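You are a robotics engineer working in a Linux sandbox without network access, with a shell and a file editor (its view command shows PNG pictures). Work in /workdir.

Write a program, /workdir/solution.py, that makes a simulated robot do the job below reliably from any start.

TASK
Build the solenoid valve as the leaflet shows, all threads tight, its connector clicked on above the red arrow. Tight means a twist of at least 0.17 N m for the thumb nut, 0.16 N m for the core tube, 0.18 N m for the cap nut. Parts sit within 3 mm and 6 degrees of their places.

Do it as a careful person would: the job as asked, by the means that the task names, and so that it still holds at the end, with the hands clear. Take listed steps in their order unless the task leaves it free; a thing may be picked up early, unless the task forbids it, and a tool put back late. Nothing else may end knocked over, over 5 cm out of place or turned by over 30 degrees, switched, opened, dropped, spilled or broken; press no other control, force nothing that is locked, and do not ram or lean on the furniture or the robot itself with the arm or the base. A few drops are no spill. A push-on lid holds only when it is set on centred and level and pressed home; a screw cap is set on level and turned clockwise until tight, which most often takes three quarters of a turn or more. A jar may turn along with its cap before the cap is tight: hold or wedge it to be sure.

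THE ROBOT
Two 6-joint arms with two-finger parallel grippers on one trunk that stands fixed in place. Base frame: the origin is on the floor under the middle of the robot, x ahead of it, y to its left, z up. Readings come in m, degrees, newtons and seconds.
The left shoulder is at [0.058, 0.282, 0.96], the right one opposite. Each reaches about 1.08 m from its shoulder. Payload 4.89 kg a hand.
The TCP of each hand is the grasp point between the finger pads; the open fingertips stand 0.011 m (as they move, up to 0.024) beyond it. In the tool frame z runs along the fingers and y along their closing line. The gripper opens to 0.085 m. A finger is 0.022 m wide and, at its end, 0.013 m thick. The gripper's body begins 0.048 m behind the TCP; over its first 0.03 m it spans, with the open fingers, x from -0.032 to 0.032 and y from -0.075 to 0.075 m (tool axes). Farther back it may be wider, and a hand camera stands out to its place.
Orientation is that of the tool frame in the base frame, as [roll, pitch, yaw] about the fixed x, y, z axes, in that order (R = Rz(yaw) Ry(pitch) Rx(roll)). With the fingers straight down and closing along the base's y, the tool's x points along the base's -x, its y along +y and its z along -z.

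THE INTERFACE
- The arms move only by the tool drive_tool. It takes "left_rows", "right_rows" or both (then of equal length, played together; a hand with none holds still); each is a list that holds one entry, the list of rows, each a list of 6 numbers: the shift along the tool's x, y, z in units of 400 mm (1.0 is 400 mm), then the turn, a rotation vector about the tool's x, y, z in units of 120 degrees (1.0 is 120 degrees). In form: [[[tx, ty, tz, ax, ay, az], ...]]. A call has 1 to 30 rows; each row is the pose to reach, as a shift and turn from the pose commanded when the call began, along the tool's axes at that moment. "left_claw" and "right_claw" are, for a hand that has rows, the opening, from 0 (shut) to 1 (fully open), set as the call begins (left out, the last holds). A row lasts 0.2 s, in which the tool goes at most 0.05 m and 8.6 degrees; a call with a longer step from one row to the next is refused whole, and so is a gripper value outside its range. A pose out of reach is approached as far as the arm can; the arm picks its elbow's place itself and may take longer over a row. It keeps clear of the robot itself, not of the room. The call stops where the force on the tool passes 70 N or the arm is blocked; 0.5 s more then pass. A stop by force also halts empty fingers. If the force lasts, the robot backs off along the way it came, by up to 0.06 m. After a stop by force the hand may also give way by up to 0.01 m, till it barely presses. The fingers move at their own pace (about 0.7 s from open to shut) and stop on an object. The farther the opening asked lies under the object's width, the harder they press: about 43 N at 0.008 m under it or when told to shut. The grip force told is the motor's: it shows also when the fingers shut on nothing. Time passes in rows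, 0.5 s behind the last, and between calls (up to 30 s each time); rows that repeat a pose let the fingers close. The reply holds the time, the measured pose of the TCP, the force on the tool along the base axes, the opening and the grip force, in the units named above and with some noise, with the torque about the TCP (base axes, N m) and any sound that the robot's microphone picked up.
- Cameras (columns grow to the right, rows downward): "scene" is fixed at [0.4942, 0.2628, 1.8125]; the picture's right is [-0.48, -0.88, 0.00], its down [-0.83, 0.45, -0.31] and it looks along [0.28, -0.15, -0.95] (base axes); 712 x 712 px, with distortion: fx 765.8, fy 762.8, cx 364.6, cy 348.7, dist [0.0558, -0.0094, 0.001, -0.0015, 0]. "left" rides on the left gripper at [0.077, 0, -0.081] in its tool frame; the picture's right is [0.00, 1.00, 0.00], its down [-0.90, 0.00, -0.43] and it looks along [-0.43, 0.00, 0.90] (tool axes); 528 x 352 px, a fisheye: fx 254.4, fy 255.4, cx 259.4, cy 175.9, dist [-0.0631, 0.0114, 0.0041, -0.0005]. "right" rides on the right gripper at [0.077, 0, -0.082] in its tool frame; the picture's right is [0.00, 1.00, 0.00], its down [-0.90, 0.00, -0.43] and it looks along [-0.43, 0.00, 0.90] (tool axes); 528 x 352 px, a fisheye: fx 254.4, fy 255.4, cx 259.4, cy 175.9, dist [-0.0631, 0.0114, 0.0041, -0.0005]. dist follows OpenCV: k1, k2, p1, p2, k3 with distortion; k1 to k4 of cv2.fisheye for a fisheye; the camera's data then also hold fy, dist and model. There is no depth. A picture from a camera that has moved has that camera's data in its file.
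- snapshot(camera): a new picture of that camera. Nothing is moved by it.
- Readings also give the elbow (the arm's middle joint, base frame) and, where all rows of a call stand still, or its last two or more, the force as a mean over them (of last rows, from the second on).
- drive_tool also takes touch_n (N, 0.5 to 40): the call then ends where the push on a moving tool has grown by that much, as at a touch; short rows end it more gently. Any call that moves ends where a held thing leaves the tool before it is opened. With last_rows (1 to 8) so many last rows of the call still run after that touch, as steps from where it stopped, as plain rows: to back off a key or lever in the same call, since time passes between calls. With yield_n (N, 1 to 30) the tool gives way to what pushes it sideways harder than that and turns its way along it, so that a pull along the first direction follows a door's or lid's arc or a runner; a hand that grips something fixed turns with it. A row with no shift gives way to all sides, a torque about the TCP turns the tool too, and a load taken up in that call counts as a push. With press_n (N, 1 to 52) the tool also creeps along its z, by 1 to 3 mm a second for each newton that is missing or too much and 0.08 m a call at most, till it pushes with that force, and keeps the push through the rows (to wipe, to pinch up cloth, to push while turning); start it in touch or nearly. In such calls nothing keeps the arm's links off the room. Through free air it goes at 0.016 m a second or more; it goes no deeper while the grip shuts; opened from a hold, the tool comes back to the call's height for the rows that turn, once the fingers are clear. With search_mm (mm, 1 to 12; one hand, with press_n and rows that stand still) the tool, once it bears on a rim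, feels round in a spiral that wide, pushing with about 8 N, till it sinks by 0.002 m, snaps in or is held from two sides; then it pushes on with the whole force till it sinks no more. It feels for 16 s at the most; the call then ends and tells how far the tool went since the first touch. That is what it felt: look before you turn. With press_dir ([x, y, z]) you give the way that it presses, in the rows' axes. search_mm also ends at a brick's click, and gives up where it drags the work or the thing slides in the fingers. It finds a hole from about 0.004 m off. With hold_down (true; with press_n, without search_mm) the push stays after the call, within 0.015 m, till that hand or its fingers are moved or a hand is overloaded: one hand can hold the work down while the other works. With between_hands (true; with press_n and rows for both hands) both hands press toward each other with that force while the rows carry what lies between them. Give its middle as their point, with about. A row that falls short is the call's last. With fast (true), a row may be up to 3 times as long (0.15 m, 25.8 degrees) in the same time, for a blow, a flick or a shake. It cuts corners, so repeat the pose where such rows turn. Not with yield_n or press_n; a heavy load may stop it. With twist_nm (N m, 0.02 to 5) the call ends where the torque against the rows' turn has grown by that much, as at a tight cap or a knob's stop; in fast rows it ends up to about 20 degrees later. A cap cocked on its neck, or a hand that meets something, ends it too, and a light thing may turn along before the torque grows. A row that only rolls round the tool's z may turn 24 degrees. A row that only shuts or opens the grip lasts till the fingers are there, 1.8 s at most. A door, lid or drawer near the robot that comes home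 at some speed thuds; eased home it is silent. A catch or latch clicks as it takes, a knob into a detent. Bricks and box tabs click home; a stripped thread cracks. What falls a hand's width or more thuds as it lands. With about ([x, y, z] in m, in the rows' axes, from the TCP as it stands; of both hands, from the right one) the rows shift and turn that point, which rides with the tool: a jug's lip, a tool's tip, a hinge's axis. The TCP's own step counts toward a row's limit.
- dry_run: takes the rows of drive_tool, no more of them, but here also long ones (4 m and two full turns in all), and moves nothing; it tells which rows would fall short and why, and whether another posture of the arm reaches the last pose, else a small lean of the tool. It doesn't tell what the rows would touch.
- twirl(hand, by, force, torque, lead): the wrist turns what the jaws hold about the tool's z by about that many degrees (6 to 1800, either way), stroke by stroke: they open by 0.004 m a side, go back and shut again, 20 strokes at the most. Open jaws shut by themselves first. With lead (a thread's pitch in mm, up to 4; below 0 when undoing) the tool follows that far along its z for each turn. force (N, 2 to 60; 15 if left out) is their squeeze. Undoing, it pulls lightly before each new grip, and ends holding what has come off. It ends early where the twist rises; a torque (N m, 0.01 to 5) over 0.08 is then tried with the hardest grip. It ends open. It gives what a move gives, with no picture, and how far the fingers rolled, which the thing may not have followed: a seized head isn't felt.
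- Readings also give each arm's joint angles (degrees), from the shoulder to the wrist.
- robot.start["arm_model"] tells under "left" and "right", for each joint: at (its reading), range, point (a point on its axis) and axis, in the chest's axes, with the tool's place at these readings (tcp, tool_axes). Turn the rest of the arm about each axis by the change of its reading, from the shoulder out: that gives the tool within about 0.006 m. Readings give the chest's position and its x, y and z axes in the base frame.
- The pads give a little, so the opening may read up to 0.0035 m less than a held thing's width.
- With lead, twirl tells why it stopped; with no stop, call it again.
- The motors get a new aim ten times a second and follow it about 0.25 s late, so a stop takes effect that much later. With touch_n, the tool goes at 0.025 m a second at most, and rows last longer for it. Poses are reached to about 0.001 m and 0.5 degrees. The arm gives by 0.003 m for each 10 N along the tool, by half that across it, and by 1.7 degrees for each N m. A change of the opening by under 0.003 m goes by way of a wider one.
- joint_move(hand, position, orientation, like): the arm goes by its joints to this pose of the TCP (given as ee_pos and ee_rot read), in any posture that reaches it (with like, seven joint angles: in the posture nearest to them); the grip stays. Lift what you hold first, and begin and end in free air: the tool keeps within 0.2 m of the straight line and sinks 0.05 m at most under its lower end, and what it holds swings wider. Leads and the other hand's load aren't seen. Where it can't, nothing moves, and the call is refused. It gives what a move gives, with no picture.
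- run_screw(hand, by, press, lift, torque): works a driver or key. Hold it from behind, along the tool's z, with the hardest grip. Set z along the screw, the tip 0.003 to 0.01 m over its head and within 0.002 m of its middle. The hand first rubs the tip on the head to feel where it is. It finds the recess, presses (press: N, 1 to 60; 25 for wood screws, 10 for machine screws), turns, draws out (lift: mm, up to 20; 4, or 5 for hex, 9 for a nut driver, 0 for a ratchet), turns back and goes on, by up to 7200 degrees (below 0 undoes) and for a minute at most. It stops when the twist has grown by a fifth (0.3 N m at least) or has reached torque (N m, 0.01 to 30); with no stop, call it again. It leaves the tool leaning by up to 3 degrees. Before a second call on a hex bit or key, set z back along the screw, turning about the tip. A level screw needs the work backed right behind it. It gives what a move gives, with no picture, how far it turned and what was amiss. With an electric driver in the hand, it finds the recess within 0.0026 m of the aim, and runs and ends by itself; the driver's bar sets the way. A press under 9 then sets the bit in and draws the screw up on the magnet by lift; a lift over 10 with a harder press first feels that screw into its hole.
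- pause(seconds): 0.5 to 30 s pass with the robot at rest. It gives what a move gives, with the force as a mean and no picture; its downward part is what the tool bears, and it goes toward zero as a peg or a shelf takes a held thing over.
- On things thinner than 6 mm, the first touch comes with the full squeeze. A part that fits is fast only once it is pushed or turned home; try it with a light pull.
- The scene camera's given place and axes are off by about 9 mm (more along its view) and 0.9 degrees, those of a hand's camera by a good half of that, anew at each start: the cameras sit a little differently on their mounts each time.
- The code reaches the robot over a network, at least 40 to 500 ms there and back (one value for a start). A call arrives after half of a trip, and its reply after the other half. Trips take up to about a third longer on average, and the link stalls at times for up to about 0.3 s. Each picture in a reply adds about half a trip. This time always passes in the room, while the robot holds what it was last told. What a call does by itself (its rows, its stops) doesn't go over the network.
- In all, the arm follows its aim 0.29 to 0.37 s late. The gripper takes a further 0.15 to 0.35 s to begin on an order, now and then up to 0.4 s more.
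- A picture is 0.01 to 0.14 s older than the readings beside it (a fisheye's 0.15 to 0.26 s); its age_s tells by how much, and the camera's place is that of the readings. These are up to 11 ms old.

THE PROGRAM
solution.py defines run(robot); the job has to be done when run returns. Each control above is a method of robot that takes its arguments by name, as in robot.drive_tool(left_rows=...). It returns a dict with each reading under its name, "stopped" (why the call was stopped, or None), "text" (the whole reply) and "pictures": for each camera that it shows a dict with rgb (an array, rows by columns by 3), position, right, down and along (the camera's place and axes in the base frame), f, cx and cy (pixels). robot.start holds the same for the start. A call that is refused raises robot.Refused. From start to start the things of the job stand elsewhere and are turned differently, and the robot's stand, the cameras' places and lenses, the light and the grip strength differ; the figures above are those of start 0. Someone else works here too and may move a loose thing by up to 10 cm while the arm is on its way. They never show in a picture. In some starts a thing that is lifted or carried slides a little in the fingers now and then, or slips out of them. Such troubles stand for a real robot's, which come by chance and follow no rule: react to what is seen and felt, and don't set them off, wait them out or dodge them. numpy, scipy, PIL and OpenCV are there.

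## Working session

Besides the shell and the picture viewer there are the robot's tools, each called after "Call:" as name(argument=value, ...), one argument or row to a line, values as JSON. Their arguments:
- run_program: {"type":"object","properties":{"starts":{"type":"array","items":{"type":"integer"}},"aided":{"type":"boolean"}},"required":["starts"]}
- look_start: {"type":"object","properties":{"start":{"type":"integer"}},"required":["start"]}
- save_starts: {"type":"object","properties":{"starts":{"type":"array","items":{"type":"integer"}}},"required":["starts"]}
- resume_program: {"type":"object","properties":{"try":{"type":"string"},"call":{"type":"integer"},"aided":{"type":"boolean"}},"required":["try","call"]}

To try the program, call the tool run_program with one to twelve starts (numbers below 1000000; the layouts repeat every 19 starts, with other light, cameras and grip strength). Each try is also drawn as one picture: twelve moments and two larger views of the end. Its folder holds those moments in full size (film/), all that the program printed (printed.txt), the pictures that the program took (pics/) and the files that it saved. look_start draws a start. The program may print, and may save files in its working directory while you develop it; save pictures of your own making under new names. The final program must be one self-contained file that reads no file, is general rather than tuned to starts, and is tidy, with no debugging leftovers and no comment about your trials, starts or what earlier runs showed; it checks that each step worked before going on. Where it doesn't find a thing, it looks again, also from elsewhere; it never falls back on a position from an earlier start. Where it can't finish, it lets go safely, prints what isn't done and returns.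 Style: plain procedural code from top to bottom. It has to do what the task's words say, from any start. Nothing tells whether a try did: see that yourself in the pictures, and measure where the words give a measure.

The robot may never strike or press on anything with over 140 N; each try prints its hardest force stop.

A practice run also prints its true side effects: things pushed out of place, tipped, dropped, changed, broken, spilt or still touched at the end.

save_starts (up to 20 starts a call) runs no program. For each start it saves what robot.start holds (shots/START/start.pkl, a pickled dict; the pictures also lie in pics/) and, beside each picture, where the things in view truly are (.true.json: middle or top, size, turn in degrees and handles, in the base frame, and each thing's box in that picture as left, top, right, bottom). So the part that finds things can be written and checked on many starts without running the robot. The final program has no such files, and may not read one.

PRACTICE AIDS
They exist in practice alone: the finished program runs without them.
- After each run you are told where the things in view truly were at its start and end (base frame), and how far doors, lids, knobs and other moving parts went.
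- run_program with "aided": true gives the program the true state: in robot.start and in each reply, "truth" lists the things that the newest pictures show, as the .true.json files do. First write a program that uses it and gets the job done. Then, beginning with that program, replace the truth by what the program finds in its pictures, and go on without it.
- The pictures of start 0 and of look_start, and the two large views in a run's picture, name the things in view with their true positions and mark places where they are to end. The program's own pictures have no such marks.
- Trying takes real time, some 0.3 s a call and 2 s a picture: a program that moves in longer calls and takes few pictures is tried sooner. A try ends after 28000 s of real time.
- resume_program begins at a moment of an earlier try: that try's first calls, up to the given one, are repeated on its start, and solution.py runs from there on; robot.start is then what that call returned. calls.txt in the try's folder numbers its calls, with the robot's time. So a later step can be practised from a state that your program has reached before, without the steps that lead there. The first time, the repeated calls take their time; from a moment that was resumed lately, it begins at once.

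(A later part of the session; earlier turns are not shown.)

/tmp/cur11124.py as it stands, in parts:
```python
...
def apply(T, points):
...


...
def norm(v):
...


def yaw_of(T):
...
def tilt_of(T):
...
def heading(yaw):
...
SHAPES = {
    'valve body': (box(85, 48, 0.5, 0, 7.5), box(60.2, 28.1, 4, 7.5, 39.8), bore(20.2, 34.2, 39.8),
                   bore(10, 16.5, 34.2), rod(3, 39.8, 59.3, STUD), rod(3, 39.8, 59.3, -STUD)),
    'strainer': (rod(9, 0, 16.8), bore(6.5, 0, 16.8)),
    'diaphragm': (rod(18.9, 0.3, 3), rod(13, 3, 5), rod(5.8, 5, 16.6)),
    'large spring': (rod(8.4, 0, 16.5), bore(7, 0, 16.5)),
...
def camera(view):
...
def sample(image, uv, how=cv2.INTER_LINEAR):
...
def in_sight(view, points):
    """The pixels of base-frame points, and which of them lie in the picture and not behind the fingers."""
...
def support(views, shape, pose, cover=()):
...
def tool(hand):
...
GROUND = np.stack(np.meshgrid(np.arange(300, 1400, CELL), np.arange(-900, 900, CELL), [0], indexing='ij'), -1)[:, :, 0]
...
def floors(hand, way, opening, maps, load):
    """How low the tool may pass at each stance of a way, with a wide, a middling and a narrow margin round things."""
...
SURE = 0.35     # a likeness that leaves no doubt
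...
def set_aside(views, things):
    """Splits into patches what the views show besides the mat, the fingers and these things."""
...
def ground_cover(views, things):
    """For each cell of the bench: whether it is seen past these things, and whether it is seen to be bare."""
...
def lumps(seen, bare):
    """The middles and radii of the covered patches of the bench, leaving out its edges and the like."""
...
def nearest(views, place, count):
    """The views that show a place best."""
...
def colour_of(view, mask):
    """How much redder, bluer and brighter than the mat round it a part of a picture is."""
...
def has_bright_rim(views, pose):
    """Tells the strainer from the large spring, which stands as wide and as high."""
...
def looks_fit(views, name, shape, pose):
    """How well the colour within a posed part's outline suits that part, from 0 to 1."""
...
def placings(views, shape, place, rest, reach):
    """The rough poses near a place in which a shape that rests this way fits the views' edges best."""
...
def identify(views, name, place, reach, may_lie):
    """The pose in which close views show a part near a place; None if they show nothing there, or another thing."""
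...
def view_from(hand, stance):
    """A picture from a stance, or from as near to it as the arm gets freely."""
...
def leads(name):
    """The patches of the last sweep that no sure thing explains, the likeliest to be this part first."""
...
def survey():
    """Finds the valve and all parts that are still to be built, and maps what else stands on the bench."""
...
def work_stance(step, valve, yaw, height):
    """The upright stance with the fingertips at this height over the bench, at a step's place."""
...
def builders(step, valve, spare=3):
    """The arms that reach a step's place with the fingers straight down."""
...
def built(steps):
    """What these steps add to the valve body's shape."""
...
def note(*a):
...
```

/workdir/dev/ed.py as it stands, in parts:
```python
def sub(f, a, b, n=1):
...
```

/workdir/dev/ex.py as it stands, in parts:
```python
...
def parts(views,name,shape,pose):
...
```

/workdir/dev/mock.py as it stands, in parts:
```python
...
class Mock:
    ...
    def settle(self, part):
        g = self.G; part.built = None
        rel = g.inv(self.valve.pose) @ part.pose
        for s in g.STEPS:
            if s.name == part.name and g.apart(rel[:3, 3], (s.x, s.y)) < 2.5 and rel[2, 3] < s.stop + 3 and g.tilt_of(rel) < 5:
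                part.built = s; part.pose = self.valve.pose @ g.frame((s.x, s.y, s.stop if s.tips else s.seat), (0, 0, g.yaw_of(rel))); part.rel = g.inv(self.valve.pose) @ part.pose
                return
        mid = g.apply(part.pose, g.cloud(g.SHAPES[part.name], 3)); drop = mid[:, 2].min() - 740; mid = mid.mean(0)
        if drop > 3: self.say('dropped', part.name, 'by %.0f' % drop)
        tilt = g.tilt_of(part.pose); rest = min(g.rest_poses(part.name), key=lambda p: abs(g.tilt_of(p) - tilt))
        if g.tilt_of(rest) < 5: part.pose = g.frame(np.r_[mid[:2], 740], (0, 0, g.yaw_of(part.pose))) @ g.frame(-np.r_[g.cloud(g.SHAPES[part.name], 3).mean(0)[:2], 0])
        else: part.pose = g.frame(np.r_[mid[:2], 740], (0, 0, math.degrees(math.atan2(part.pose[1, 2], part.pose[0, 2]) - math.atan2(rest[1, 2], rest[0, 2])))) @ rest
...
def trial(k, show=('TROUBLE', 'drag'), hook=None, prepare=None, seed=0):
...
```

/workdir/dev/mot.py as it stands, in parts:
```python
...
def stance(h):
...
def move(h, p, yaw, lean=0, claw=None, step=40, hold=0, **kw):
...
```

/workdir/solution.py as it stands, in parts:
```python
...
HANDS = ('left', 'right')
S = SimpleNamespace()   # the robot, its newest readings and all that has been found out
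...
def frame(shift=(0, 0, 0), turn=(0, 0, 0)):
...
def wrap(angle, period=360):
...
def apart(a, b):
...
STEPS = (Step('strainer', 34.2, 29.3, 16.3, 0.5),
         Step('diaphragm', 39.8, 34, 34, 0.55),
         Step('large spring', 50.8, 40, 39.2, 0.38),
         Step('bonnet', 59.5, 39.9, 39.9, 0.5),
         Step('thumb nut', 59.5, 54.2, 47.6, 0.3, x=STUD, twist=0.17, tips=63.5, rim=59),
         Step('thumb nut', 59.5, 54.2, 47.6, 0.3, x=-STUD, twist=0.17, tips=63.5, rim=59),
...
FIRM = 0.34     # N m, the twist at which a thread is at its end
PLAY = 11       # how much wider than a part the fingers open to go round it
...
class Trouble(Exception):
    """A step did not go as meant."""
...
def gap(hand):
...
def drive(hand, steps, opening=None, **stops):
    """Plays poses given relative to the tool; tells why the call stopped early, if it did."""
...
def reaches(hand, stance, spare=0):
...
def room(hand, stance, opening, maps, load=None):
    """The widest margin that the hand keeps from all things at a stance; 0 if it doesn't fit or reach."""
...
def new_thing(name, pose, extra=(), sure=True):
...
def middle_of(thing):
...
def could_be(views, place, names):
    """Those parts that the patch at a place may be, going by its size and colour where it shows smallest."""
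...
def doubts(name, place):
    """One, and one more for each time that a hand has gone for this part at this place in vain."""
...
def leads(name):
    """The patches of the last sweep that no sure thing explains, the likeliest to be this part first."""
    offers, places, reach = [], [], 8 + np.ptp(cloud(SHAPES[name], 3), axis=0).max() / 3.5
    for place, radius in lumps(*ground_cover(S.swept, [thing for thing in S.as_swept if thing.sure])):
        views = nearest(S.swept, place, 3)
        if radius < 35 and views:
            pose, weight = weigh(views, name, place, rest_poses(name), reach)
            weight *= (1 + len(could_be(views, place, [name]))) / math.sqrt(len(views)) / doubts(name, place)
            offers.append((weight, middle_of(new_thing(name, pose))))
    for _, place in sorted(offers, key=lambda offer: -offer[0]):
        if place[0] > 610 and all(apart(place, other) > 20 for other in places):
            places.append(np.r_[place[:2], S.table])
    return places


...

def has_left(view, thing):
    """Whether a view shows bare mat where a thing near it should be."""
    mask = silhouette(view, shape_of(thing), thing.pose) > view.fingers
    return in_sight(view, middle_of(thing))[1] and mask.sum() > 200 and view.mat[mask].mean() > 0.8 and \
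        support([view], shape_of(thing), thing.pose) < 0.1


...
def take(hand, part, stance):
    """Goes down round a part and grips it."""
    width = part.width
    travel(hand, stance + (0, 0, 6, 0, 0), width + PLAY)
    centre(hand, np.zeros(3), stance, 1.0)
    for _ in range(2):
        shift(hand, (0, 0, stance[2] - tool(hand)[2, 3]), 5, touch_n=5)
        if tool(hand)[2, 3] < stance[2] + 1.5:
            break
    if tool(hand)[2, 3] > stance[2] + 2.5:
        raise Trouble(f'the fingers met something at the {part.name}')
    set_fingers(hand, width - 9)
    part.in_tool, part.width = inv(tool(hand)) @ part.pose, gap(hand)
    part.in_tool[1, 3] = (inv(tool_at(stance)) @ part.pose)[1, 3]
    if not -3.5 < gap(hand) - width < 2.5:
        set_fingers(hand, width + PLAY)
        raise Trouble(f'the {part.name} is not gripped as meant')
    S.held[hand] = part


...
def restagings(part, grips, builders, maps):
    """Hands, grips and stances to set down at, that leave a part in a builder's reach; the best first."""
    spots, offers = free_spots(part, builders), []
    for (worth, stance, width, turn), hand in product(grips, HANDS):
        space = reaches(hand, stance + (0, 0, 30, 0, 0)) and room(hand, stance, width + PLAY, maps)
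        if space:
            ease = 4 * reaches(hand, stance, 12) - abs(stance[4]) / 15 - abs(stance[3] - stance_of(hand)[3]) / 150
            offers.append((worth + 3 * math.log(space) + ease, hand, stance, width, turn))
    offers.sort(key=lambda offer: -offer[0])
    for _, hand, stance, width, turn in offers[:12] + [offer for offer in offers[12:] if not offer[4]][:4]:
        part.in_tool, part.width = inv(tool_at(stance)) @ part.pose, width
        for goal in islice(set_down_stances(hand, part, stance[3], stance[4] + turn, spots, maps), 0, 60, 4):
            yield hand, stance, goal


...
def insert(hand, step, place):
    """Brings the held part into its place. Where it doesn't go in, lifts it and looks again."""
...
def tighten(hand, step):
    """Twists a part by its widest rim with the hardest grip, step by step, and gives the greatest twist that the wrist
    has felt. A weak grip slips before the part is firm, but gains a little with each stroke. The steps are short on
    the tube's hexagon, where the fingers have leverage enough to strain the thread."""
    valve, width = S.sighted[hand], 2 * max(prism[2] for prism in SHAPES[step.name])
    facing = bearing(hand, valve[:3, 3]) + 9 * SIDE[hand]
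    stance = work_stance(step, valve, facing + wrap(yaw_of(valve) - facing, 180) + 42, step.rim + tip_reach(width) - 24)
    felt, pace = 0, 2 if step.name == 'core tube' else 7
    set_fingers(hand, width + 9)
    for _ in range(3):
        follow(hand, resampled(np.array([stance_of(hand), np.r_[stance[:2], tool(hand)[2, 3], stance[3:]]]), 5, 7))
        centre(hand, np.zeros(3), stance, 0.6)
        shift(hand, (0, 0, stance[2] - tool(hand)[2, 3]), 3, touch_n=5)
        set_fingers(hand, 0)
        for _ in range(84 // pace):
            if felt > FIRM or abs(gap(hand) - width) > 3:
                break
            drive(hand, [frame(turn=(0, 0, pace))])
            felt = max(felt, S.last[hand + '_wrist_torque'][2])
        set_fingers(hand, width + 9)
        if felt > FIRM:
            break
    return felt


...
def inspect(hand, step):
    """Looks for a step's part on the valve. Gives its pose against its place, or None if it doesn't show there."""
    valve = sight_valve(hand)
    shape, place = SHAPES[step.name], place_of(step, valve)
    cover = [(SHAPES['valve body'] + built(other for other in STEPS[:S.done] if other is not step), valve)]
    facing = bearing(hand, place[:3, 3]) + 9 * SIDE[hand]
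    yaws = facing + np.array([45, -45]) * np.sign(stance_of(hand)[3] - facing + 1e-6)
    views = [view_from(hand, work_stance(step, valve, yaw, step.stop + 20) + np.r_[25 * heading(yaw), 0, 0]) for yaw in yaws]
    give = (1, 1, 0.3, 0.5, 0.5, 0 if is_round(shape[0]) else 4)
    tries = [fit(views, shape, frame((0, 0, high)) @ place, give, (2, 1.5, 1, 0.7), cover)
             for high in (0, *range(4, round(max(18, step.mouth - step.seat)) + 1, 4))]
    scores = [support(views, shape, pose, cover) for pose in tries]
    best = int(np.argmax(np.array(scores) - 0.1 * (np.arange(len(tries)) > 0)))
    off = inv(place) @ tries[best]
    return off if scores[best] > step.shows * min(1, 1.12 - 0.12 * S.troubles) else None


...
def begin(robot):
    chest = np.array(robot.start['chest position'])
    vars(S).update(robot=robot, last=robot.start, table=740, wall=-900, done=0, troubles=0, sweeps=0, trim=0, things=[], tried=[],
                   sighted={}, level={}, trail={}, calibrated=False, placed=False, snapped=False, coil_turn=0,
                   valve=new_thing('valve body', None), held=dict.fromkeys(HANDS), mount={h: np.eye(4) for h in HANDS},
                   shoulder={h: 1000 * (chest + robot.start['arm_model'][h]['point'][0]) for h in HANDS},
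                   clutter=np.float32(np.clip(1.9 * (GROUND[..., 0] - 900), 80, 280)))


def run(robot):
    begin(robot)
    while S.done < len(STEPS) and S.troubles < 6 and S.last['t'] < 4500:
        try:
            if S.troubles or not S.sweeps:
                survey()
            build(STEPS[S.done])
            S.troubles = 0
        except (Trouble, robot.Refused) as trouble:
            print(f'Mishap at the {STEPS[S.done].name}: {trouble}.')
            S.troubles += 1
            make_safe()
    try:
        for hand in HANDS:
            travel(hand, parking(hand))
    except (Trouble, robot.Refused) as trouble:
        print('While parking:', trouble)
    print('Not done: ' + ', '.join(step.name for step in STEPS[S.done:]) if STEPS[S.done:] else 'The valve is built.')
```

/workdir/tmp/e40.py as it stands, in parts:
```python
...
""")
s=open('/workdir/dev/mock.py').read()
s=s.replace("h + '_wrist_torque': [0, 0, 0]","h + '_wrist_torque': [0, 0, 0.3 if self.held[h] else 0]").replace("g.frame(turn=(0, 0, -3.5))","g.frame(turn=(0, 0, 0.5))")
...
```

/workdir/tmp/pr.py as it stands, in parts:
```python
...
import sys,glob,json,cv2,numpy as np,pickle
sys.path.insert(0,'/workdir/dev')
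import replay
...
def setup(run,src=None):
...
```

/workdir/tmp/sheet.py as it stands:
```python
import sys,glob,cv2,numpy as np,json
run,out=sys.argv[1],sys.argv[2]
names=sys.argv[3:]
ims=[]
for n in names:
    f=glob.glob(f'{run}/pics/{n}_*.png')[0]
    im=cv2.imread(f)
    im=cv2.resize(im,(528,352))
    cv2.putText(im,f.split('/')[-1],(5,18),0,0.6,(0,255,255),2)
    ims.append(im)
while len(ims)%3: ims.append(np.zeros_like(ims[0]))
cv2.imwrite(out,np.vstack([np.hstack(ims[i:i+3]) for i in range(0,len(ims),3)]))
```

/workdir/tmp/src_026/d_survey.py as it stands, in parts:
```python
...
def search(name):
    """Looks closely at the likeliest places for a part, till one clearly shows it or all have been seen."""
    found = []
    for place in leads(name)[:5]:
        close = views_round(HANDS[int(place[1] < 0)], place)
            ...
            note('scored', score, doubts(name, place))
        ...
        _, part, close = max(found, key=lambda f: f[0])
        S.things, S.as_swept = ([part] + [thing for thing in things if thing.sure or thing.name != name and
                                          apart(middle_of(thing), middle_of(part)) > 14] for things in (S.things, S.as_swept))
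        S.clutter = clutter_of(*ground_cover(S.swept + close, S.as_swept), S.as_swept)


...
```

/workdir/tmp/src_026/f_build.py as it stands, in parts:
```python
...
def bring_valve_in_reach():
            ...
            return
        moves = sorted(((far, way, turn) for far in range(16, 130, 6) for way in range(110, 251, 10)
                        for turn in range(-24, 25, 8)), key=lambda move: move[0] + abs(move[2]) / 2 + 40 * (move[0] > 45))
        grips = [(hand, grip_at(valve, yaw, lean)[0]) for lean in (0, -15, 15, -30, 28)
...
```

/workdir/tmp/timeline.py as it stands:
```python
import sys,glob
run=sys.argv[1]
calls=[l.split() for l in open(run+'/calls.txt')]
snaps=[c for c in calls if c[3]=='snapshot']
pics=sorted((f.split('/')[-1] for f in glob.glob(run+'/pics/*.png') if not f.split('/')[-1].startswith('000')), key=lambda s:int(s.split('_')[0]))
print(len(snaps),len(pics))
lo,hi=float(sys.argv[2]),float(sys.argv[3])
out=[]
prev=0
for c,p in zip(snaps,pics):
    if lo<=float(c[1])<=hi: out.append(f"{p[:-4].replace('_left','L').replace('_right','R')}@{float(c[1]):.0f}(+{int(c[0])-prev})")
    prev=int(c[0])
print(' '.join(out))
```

```bash
cd /workdir && cat dev/ed.py dev/final.py && cat > tmp/e41.py <<'E'
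import sys; sys.path.insert(0,'/workdir/dev')
from ed import *
sub('e','''def has_left(view, thing):''','''def grip_room(hand, stance, width, maps):
    """The open hand's room at a grip, less 4 mm for each time that the fingers have met something there."""
    balks = sum(apart(stance, other) < 25 and abs(wrap(stance[3] - other[3], 180)) < 25 for other in S.balked)
    return max(room(hand, stance, width + PLAY, maps) - 4 * balks, 0)


def has_left(view, thing):''')
sub('e','''        raise Trouble(f'the fingers met something at the {part.name}')''','''        S.balked.append(stance)
        raise Trouble(f'the fingers met something at the {part.name}')''')
sub('e','''reaches(hand, stance + (0, 0, 30, 0, 0)) and room(hand, stance, width + PLAY, maps)''','''reaches(hand, stance + (0, 0, 30, 0, 0)) and grip_room(hand, stance, width, maps)''')
sub('f','''reaches(hand, stance + (0, 0, 50, 0, 0), 3) and \\
                room(hand, stance, part.width + PLAY, at_part)''','''reaches(hand, stance + (0, 0, 50, 0, 0), 3) and grip_room(hand, stance, part.width, at_part)''')
sub('f','''        for _ in range(84 // pace):
            if felt > FIRM or abs(gap(hand) - width) > 3:
                break
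            drive(hand, [frame(turn=(0, 0, pace))])''','''        for turn in [0] + [pace] * (84 // pace):
            if felt > FIRM or abs(gap(hand) - width) > 3:
                break
            drive(hand, [frame(turn=(0, 0, turn))])''')
sub('f','''    return off if scores[best] > step.shows * min(1, 1.12 - 0.12 * S.troubles) else None''',
'''    return off if scores[best] > step.shows * np.clip(1.12 - 0.12 * S.troubles * S.placed, 0.6, 1) else None''')
sub('f','''    """Looks for a step's part on the valve. Gives its pose against its place, or None if it doesn't show there."""''',
'''    """Looks for a step's part on the valve. Gives its pose against its place, or None if it doesn't show there.
    A part that was brought there, and is found nowhere else sweep after sweep, may show more faintly."""''')
sub('d','''            weight *= (1 + len(could_be(views, place, [name]))) / math.sqrt(len(views)) / doubts(name, place)
            offers.append((weight, middle_of(new_thing(name, pose))))''','''            weight = (3 + max(weight, 0) / math.sqrt(len(views))) * (1 + len(could_be(views, place, [name])))
            offers.append((weight / doubts(name, place), middle_of(new_thing(name, pose))))''')
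sub('f','''    vars(S).update(robot=robot, last=robot.start, table=740, wall=-900, done=0, troubles=0, sweeps=0, trim=0, things=[], tried=[],
                   sighted={}, level={}, trail={}, calibrated=False, placed=False, snapped=False, coil_turn=0,
                   valve=new_thing('valve body', None), held=dict.fromkeys(HANDS), mount={h: np.eye(4) for h in HANDS},''',
'''    vars(S).update(robot=robot, last=robot.start, table=740, wall=-900, done=0, troubles=0, sweeps=0, trim=0,
                   things=[], tried=[], balked=[], sighted={}, level={}, trail={},
                   calibrated=False, placed=False, snapped=False, coil_turn=0,
                   valve=new_thing('valve body', None), held=dict.fromkeys(HANDS), mount={h: np.eye(4) for h in HANDS},''')
sub('f','''    while S.done < len(STEPS) and S.troubles < 6 and S.last['t'] < 4500:''','''    while S.done < len(STEPS) and S.troubles < 8:''')
sub('f','''        except (Trouble, robot.Refused) as trouble:
            note(''','''        except (Trouble, robot.Refused, ValueError, IndexError, cv2.error) as trouble:
            note(''')
E
python3 tmp/e41.py && python3 dev/final.py && awk 'length>120{print NR": "$0}' solution.py
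```

```text
def sub(f, a, b, n=1):
    f = f if '/' in f else __import__('glob').glob('/workdir/src/%s*' % f)[0]
    s = open(f).read(); assert s.count(a) >= 1, (f, a)
    assert n == 0 or s.count(a) == 1, ('ambiguous', a)
    open(f, 'w').write(s.replace(a, b))
def fn(f, name, text):
    """Replaces a whole top-level function."""
    import re
    f = __import__('glob').glob('/workdir/src/%s*' % f)[0]
    s = open(f).read(); m = re.search(r'^def %s\(.*?(?=^\S|\Z)' % name, s[s.index('def %s(' % name):].replace('def', 'def', 1), re.S | re.M) 
    i = s.index('\ndef %s(' % name) + 1
    m = re.search(r'\n\n\n(?=\S)', s[i:]); j = i + m.start() if m else len(s.rstrip('\n'))
    new = text.strip('\n')
    open(f, 'w').write(s[:i] + new + s[j:] if new else s[:i].rstrip('\n') + s[j:])
"""Joins src/*.py without the note(...) statements into solution.py."""
import ast, glob
text = ''.join(open(f).read() for f in sorted(glob.glob('/workdir/src/*.py')))
drop = set()
for node in ast.walk(ast.parse(text)):
    if isinstance(node, ast.Expr) and isinstance(node.value, ast.Call) and getattr(node.value.func, 'id', '') == 'note':
        drop |= set(range(node.lineno, node.end_lineno + 1))
text = ''.join(l for i, l in enumerate(text.splitlines(True), 1) if i not in drop)
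tree = ast.parse(text)
for f in ast.walk(tree):
    if isinstance(f, ast.FunctionDef):
        st = {n.id for n in ast.walk(f) if isinstance(n, ast.Name) and isinstance(n.ctx, ast.Store)} | {a.arg for a in f.args.args}
        ld = {n.id for n in ast.walk(f) if isinstance(n, ast.Name) and isinstance(n.ctx, ast.Load)}
        if st - ld - {'_'}: print('unused in', f.name, st - ld - {'_'})
names = [n.id for n in ast.walk(tree) if isinstance(n, ast.Name) and isinstance(n.ctx, ast.Load)]
for n in tree.body:
    for x in ([n.name] if isinstance(n, (ast.FunctionDef, ast.ClassDef)) else [t.id for t in n.targets] if isinstance(n, ast.Assign) else [(a.asname or a.name) for a in n.names] if isinstance(n, (ast.Import, ast.ImportFrom)) else []):
        if x not in names and x != 'run': print('never used', x)
assert 'note' not in names
open('/workdir/solution.py', 'w').write(text)
print(len(text.splitlines()), 'lines; longest', max(map(len, text.splitlines())), '; over 120:', sum(len(l) > 120 for l in text.splitlines()))
1666 lines; longest 134 ; over 120: 19
409:     """A stance is x, y, z, yaw and lean. With yaw 0 the camera is on the robot's side and lean tips the fingers ahead."""
427:     S.snapped |= any(line.startswith('heard') and ('snap' in line or 'click' in line) for line in S.last['text'].split('\n'))
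486:     """A map of how high things stand on the bench. The clutter's outline is drawn wide; S.trim takes some of that off."""
610:         rise = max(path[0, 2], floors(hand, path[:1], (opening + gap(hand)) / 2, maps, None)[2, 0] + 5) - tool(hand)[2, 3]
694:     covered = np.uint8(seen & ~bare & (abs(GROUND[..., 0] - 850) < 290) & (GROUND[..., 1] > S.wall + 72) & (GROUND[..., 1] < 600))
736:             found.append((math.sqrt(mask.sum()) * norm(camera(view)[:3, 3] - place) / view.focal[0], colour_of(view, mask)))
747:         rim, hole = (sample(view.rgb, in_sight(view, apply(pose, radius * ring + (0, 0, 16.6)))[0][None])[0].mean(1) + 12
756:     twin = name in ('strainer', 'large spring') and tilt_of(pose) < 5 and has_bright_rim(views, pose) != (name == 'strainer')
788:     return [poses[i] for i in np.argsort(scores)[::-1] if scores[i] >= max(scores[i - 1], scores[(i + 1) % len(yaws)])][:3]
810:     if support(views, shape, pose) < (0.15 if 'spring' in name else 0.27) or looks_fit(views, name, shape, pose) < 0.25 or \
830:             for pose in placings(chosen, shape, place, np.eye(4), long - wide + 14) if wide / 2 < radius < wide + 16 else ():
836:         again = least < SURE and any(name == old.name and apart(middle_of(thing), middle_of(old)) < 6 for old in S.things)
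837:         if score > least / (1 + again) and name in wanted and all(apart(middle_of(thing), middle_of(other)) > 18 for other in things):
945:                                           apart(middle_of(thing), middle_of(part)) > 14] for things in (S.things, S.as_swept))
1278:                         for turn in range(-24, 25, 8)), key=lambda move: move[0] + abs(move[2]) / 2 + 40 * (move[0] > 45))
1326:                     offers.append((math.log(min(space, 12) * min(fits(end), 12)) - effort - reach / 200, hand, stance, end))
1355:     part, examined = sorted(parts, key=lambda p: apart(p.pose[:3, 3], S.valve.pose[:3, 3]))[S.troubles // 2 % len(parts)], None
1544:     views = [view_from(hand, work_stance(step, valve, yaw, step.stop + 20) + np.r_[25 * heading(yaw), 0, 0]) for yaw in yaws]
1593:     hand = min(builders(step, S.valve.pose), key=lambda h: apart(S.shoulder[h], S.valve.pose[:3, 3]) - 200 * (h in S.sighted))
```

```bash
cd /workdir && cat > tmp/e42.py <<'E'
import sys; sys.path.insert(0,'/workdir/dev')
from ed import *
sub('c','''    """A stance is x, y, z, yaw and lean. With yaw 0 the camera is on the robot's side and lean tips the fingers ahead."""''',
'''    """A stance is x, y, z, yaw and lean.
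    With yaw 0 the camera is on the robot's side, and lean tips the fingers ahead."""''')
sub('c','''    S.snapped |= any(line.startswith('heard') and ('snap' in line or 'click' in line) for line in S.last['text'].split('\\n'))''',
'''    heard = ' '.join(line for line in S.last['text'].split('\\n') if line.startswith('heard'))
    S.snapped |= 'snap' in heard or 'click' in heard''')
sub('c','''    """A map of how high things stand on the bench. The clutter's outline is drawn wide; S.trim takes some of that off."""''',
'''    """A map of how high things stand on the bench.
    The clutter's outline is drawn wide; S.trim takes some of that off."""''')
sub('c','''        rise = max(path[0, 2], floors(hand, path[:1], (opening + gap(hand)) / 2, maps, None)[2, 0] + 5) - tool(hand)[2, 3]''',
'''        floor = floors(hand, path[:1], (opening + gap(hand)) / 2, maps, None)[2, 0]
        rise = max(path[0, 2], floor + 5) - tool(hand)[2, 3]''')
sub('d','''    covered = np.uint8(seen & ~bare & (abs(GROUND[..., 0] - 850) < 290) & (GROUND[..., 1] > S.wall + 72) & (GROUND[..., 1] < 600))''',
'''    x, y = GROUND[..., 0], GROUND[..., 1]
    covered = np.uint8(seen & ~bare & (abs(x - 850) < 290) & (y > S.wall + 72) & (y < 600))''')
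sub('d','''            found.append((math.sqrt(mask.sum()) * norm(camera(view)[:3, 3] - place) / view.focal[0], colour_of(view, mask)))''',
'''            size = math.sqrt(mask.sum()) * norm(camera(view)[:3, 3] - place) / view.focal[0]
            found.append((size, colour_of(view, mask)))''')
sub('d','''        rim, hole = (sample(view.rgb, in_sight(view, apply(pose, radius * ring + (0, 0, 16.6)))[0][None])[0].mean(1) + 12
                     for radius in (7.8, 2.5))''','''        circles = (in_sight(view, apply(pose, radius * ring + (0, 0, 16.6)))[0] for radius in (7.8, 2.5))
        rim, hole = (sample(view.rgb, uv[None])[0].mean(1) + 12 for uv in circles)''')
sub('d','''    twin = name in ('strainer', 'large spring') and tilt_of(pose) < 5 and has_bright_rim(views, pose) != (name == 'strainer')''',
'''    twin = name in ('strainer', 'large spring') and tilt_of(pose) < 5 and \\
        has_bright_rim(views, pose) != (name == 'strainer')''')
sub('d','''    return [poses[i] for i in np.argsort(scores)[::-1] if scores[i] >= max(scores[i - 1], scores[(i + 1) % len(yaws)])][:3]''',
'''    peaks = [i for i in np.argsort(scores)[::-1] if scores[i] >= max(scores[i - 1], scores[(i + 1) % len(yaws)])]
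    return [poses[i] for i in peaks[:3]]''')
sub('d','''    if support(views, shape, pose) < (0.15 if 'spring' in name else 0.27) or looks_fit(views, name, shape, pose) < 0.25 or \\
            max(rivals, default=0) > 1.25 * weight + 15:''','''    if support(views, shape, pose) < (0.15 if 'spring' in name else 0.27) or \\
            looks_fit(views, name, shape, pose) < 0.25 or max(rivals, default=0) > 1.25 * weight + 15:''')
sub('d','''            for pose in placings(chosen, shape, place, np.eye(4), long - wide + 14) if wide / 2 < radius < wide + 16 else ():
''','''            if not wide / 2 < radius < wide + 16:
                continue
            for pose in placings(chosen, shape, place, np.eye(4), long - wide + 14):
''')
sub('d','''        again = least < SURE and any(name == old.name and apart(middle_of(thing), middle_of(old)) < 6 for old in S.things)
        if score > least / (1 + again) and name in wanted and all(apart(middle_of(thing), middle_of(other)) > 18 for other in things):''',
'''        middle = middle_of(thing)
        again = least < SURE and any(name == old.name and apart(middle, middle_of(old)) < 6 for old in S.things)
        alone = all(apart(middle, middle_of(other)) > 18 for other in things)
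        if score > least / (1 + again) and name in wanted and alone:''')
sub('d','''        S.things, S.as_swept = ([part] + [thing for thing in things if thing.sure or thing.name != name and
                                          apart(middle_of(thing), middle_of(part)) > 14] for things in (S.things, S.as_swept))''',
'''        S.things, S.as_swept = ([part] + [thing for thing in things if thing.sure or thing.name != name and
                                          apart(middle_of(thing), middle_of(part)) > 14]
                                for things in (S.things, S.as_swept))''')
sub('f','''        moves = sorted(((far, way, turn) for far in range(16, 130, 6) for way in range(110, 251, 10)
                        for turn in range(-24, 25, 8)), key=lambda move: move[0] + abs(move[2]) / 2 + 40 * (move[0] > 45))''',
'''        moves = sorted(product(range(16, 130, 6), range(110, 251, 10), range(-24, 25, 8)),
                       key=lambda move: move[0] + abs(move[2]) / 2 + 40 * (move[0] > 45))''')
sub('f','''                    offers.append((math.log(min(space, 12) * min(fits(end), 12)) - effort - reach / 200, hand, stance, end))''',
'''                    worth = math.log(min(space, 12) * min(fits(end), 12)) - effort - reach / 200
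                    offers.append((worth, hand, stance, end))''')
sub('f','''    part, examined = sorted(parts, key=lambda p: apart(p.pose[:3, 3], S.valve.pose[:3, 3]))[S.troubles // 2 % len(parts)], None''',
'''    parts.sort(key=lambda part: apart(part.pose[:3, 3], S.valve.pose[:3, 3]))
    part, examined = parts[S.troubles // 2 % len(parts)], None''')
sub('f','''    views = [view_from(hand, work_stance(step, valve, yaw, step.stop + 20) + np.r_[25 * heading(yaw), 0, 0]) for yaw in yaws]''',
'''    views = [view_from(hand, work_stance(step, valve, yaw, step.stop + 20) + np.r_[25 * heading(yaw), 0, 0])
             for yaw in yaws]''')
sub('f','''    hand = min(builders(step, S.valve.pose), key=lambda h: apart(S.shoulder[h], S.valve.pose[:3, 3]) - 200 * (h in S.sighted))''',
'''    hand = min(builders(step, S.valve.pose),
               key=lambda h: apart(S.shoulder[h], S.valve.pose[:3, 3]) - 200 * (h in S.sighted))''')
E
python3 tmp/e42.py && python3 dev/final.py && cat > tmp/p4.py <<'E'
from pr import *
G,view,seek=setup('026_start125'); S=G['S']; g=NS(**G); note=G['note']; G['note']=lambda *a:None
g.survey(); G['note']=note
S.done=6
for nums in ((558,560,562),(623,625,627),(630,632,634)):
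    close=[view(n) for n in nums]
    place=np.array((1103,-253,740),float)
    g.set_aside(close,[t for t in S.things if t.sure])
    pose=g.identify(close,'plunger',place,20,True)
    if pose is not None:
        sh=g.SHAPES['plunger']
        print(nums,np.round(pose[:3,3]),round(g.tilt_of(pose)),g.support(close,sh,pose),g.looks_fit(close,'plunger',sh,pose),[round(g.support([v],sh,pose),2) for v in close],g.could_be(close,np.r_[pose[:2,3],740],['plunger']))
E
cd tmp && python3 p4.py; cd ..; python3 tmp/sheet.py runs/026_start125 tmp/v125.png 558 560 562 623 625 627
```

```text
1683 lines; longest 120 ; over 120: 0
   examined plunger 144.08 0.62 0.99 [-22.28 -80.74 -33.96  23.65]
(558, 560, 562) [1100. -253.  740.] 0 0.6217776097227187 0.9945713221590146 [0.6, 0.67, 0.6] ['plunger']
   examined plunger 131.49 0.59 0.99 [  8.86 -60.55 -26.02  33.99]
(623, 625, 627) [1101. -254.  740.] 0 0.593554840645423 0.9930292357607791 [0.58, 0.58, 0.62] ['plunger']
   examined plunger 129.96 0.58 0.99 [  2.3  -59.32 -30.09  32.2 ]
(630, 632, 634) [1101. -253.  740.] 0 0.5897616551388656 0.9920461047288892 [0.56, 0.59, 0.62] ['plunger']
```

View /workdir/tmp/v125.png

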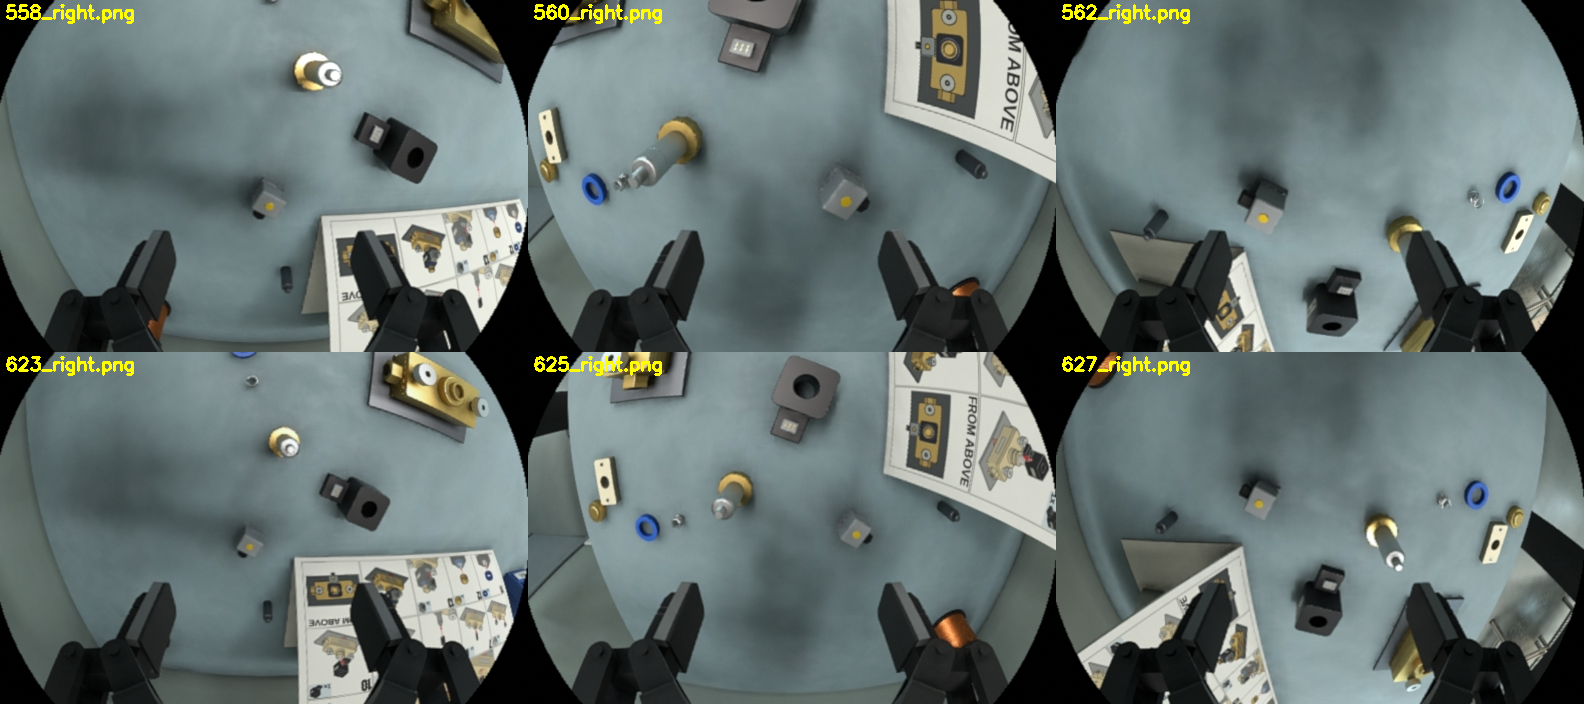

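```bash
cd /workdir && python3 tmp/timeline.py runs/026_start125 480 900
```

```text
231 231
250L@486(+5) 252L@489(+2) 254L@492(+2) 256L@495(+2) 258L@502(+2) 260L@505(+2) 262L@508(+2) 266R@517(+3) 268R@519(+2) 270R@522(+2) 272R@525(+2) 274R@532(+2) 277R@536(+3) 279R@539(+2) 283L@580(+3) 285L@584(+2) 287L@588(+2) 289L@593(+2) 291L@598(+2) 293L@603(+2) 296L@609(+2) 299L@615(+3) 305L@626(+6) 307L@633(+2)
```

```bash
cd /workdir && cat > tmp/p5.py <<'E'
from pr import *
G,view,seek=setup('026_start125'); S=G['S']; g=NS(**G); note=G['note']; G['note']=lambda *a:None
g.survey()
S.done=4; S.valve.extra=g.built(g.STEPS[:4]); seek(250); g.survey(); G['note']=note
print([(t.name,t.sure) for t in S.things])
S.done=6
L=g.leads('plunger'); print(np.round(L[:6]))
close=[view(n) for n in (558,560,562)]
g.set_aside(close,[t for t in S.things if t.sure])
for reach in (20,30):
    pose=g.identify(close,'plunger',L[0],reach,True); print(reach,None if pose is None else np.round(pose[:3,3]))
print([(np.round(p),r) for p,r in g.lumps(*g.ground_cover(close,[t for t in S.things if t.sure])) if g.apart(p,L[0])<70])
print([(np.round(p),r,len(g.nearest(S.swept,p,3))) for p,r in g.lumps(*g.ground_cover(S.swept,[t for t in S.things if t.sure])) if g.apart(p,(1100,-253))<90])
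E
cd tmp && python3 p5.py
```

```text
[('valve body', True), ('coil ring', np.True_), ('core tube', np.True_), ('coil', np.True_), ('block', np.True_), ('thumb nut', np.True_), ('cap nut', np.True_), ('connector', np.False_), ('small spring', np.False_), ('thumb nut', np.False_)]
[[ 994. -284.  740.]
 [ 943. -147.  740.]
 [1112.  358.  740.]
 [ 926. -161.  740.]
 [ 625.  116.  740.]
 [1109.  397.  740.]]
   examined plunger -2.19 0.18 0.57 [ -6.12 -33.23 188.24 -80.    -3.07 -42.29]
20 None
   examined plunger -2.13 0.18 0.57 [ -6.82 -29.43 188.24 -64.9   -1.93 -40.94]
30 None
[(array([ 998, -290,  740]), np.float32(12.793799))]
[]
```

```bash
cd /workdir && python3 - <<'E'
s=open('dev/mock.py').read()
s=s.replace("g.frame((s.x, s.y, s.stop if s.tips else s.seat), (0, 0, g.yaw_of(rel)))","g.frame((s.x, s.y, (s.stop if rel[2, 3] > s.stop - 1.5 else rel[2, 3]) if s.tips else s.seat), (0, 0, g.yaw_of(rel)))")
open('dev/mock.py','w').write(s)
E
cat > tmp/m3.py <<'E'
import sys; sys.path.insert(0,'/workdir/dev')
from mock import *
def prepare(m):
    old=m.blocked; m.balks=0
    def blocked(h,P):
        g=m.G
        if not m.held[h] and m.balks<2 and getattr(g.S,'done',0)==2 and P[2,3]<740+24+3.5+4.5 and len(g.S.balked)<2:
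            return True
        return old(h,P)
    m.blocked=blocked
trial(int(sys.argv[1]), ('TROUBLE','drag','plan','tighten'), prepare=prepare if len(sys.argv)>2 else None)
E
(OMP_NUM_THREADS=1 OPENBLAS_NUM_THREADS=1 timeout 560 python3 -u tmp/m3.py 3 > tmp/m3a.txt 2>&1 & OMP_NUM_THREADS=1 OPENBLAS_NUM_THREADS=1 timeout 560 python3 -u tmp/m3.py 13 b > tmp/m3b.txt 2>&1; wait); cut -c1-150 tmp/m3a.txt | grep -v " plan " | tail -22; echo; cut -c1-150 tmp/m3b.txt | grep "large\|Mishap\|layout\|built\|Error\|drag" | tail -22
```

```text
  [196] tighten thumb nut 0.3 24.0 0 [0 0 0] 
  [213] tighten thumb nut 0.3 24.0 0 [0 0 0] 
  [230] tighten thumb nut 0.3 23.99 0 [0 0 0] 
The thumb nut is tight: 0.30 N m.
  [290] tighten thumb nut 0.3 23.98 0 [0 0 0] 
  [307] tighten thumb nut 0.3 23.99 0 [0 0 0] 
  [324] tighten thumb nut 0.3 24.0 0 [0 0 0] 
The thumb nut is tight: 0.30 N m.
  [480] tighten core tube 0.3 32.79 0 [0 0 0] 
  [527] tighten core tube 0.3 32.8 0 [0 0 0] 
  [574] tighten core tube 0.3 32.8 0 [0 0 0] 
The core tube is tight: 0.30 N m.
  [731] tighten cap nut 0.3 27.0 0 [0 0 0] 
  [748] tighten cap nut 0.3 26.99 0 [0 0 0] 
  [765] tighten cap nut 0.3 26.99 0 [0 0 0] 
The cap nut is tight: 0.30 N m.
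The valve is built.
layout 3 built 13 calls 823 t 2052 cpu 233

  [67] drag right 58 170 -24 [880.95 -17.04 775.32 178.98 -15.  ] 
  [137] plan large spring build left [835.89 150.88 767.74  20.     0.  ] 10.0 None 
  [142] plan large spring build left [836.23 151.04 768.1   20.     0.  ] 10.0 None 
  [146] TROUBLE large spring the fingers met something at the large spring 
Mishap at the large spring: the fingers met something at the large spring.
  [177] plan large spring build left [836.01 151.1  767.74   0.     0.  ] -20.0 None 
  [195] plan large spring build left [836.03 150.96 768.1    0.     0.  ] -20.0 None 
  [199] TROUBLE large spring the fingers met something at the large spring 
Mishap at the large spring: the fingers met something at the large spring.
  [237] plan large spring build left [836.1  150.96 767.74  80.     0.  ] 40.0 None 
  [255] plan large spring build left [836.05 150.91 768.1   80.     0.  ] 40.0 None 
The valve is built.
layout 13 built 13 calls 954 t 2398 cpu 388
```

```bash
cd /workdir && python3 dev/final.py && cp solution.py tmp/solution_027.py && rm -rf tmp/src_027 && cp -r src tmp/src_027 && grep -n "note(\|open(\|truth\|pickle" solution.py
```

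```text
1683 lines; longest 120 ; over 120: 0
```

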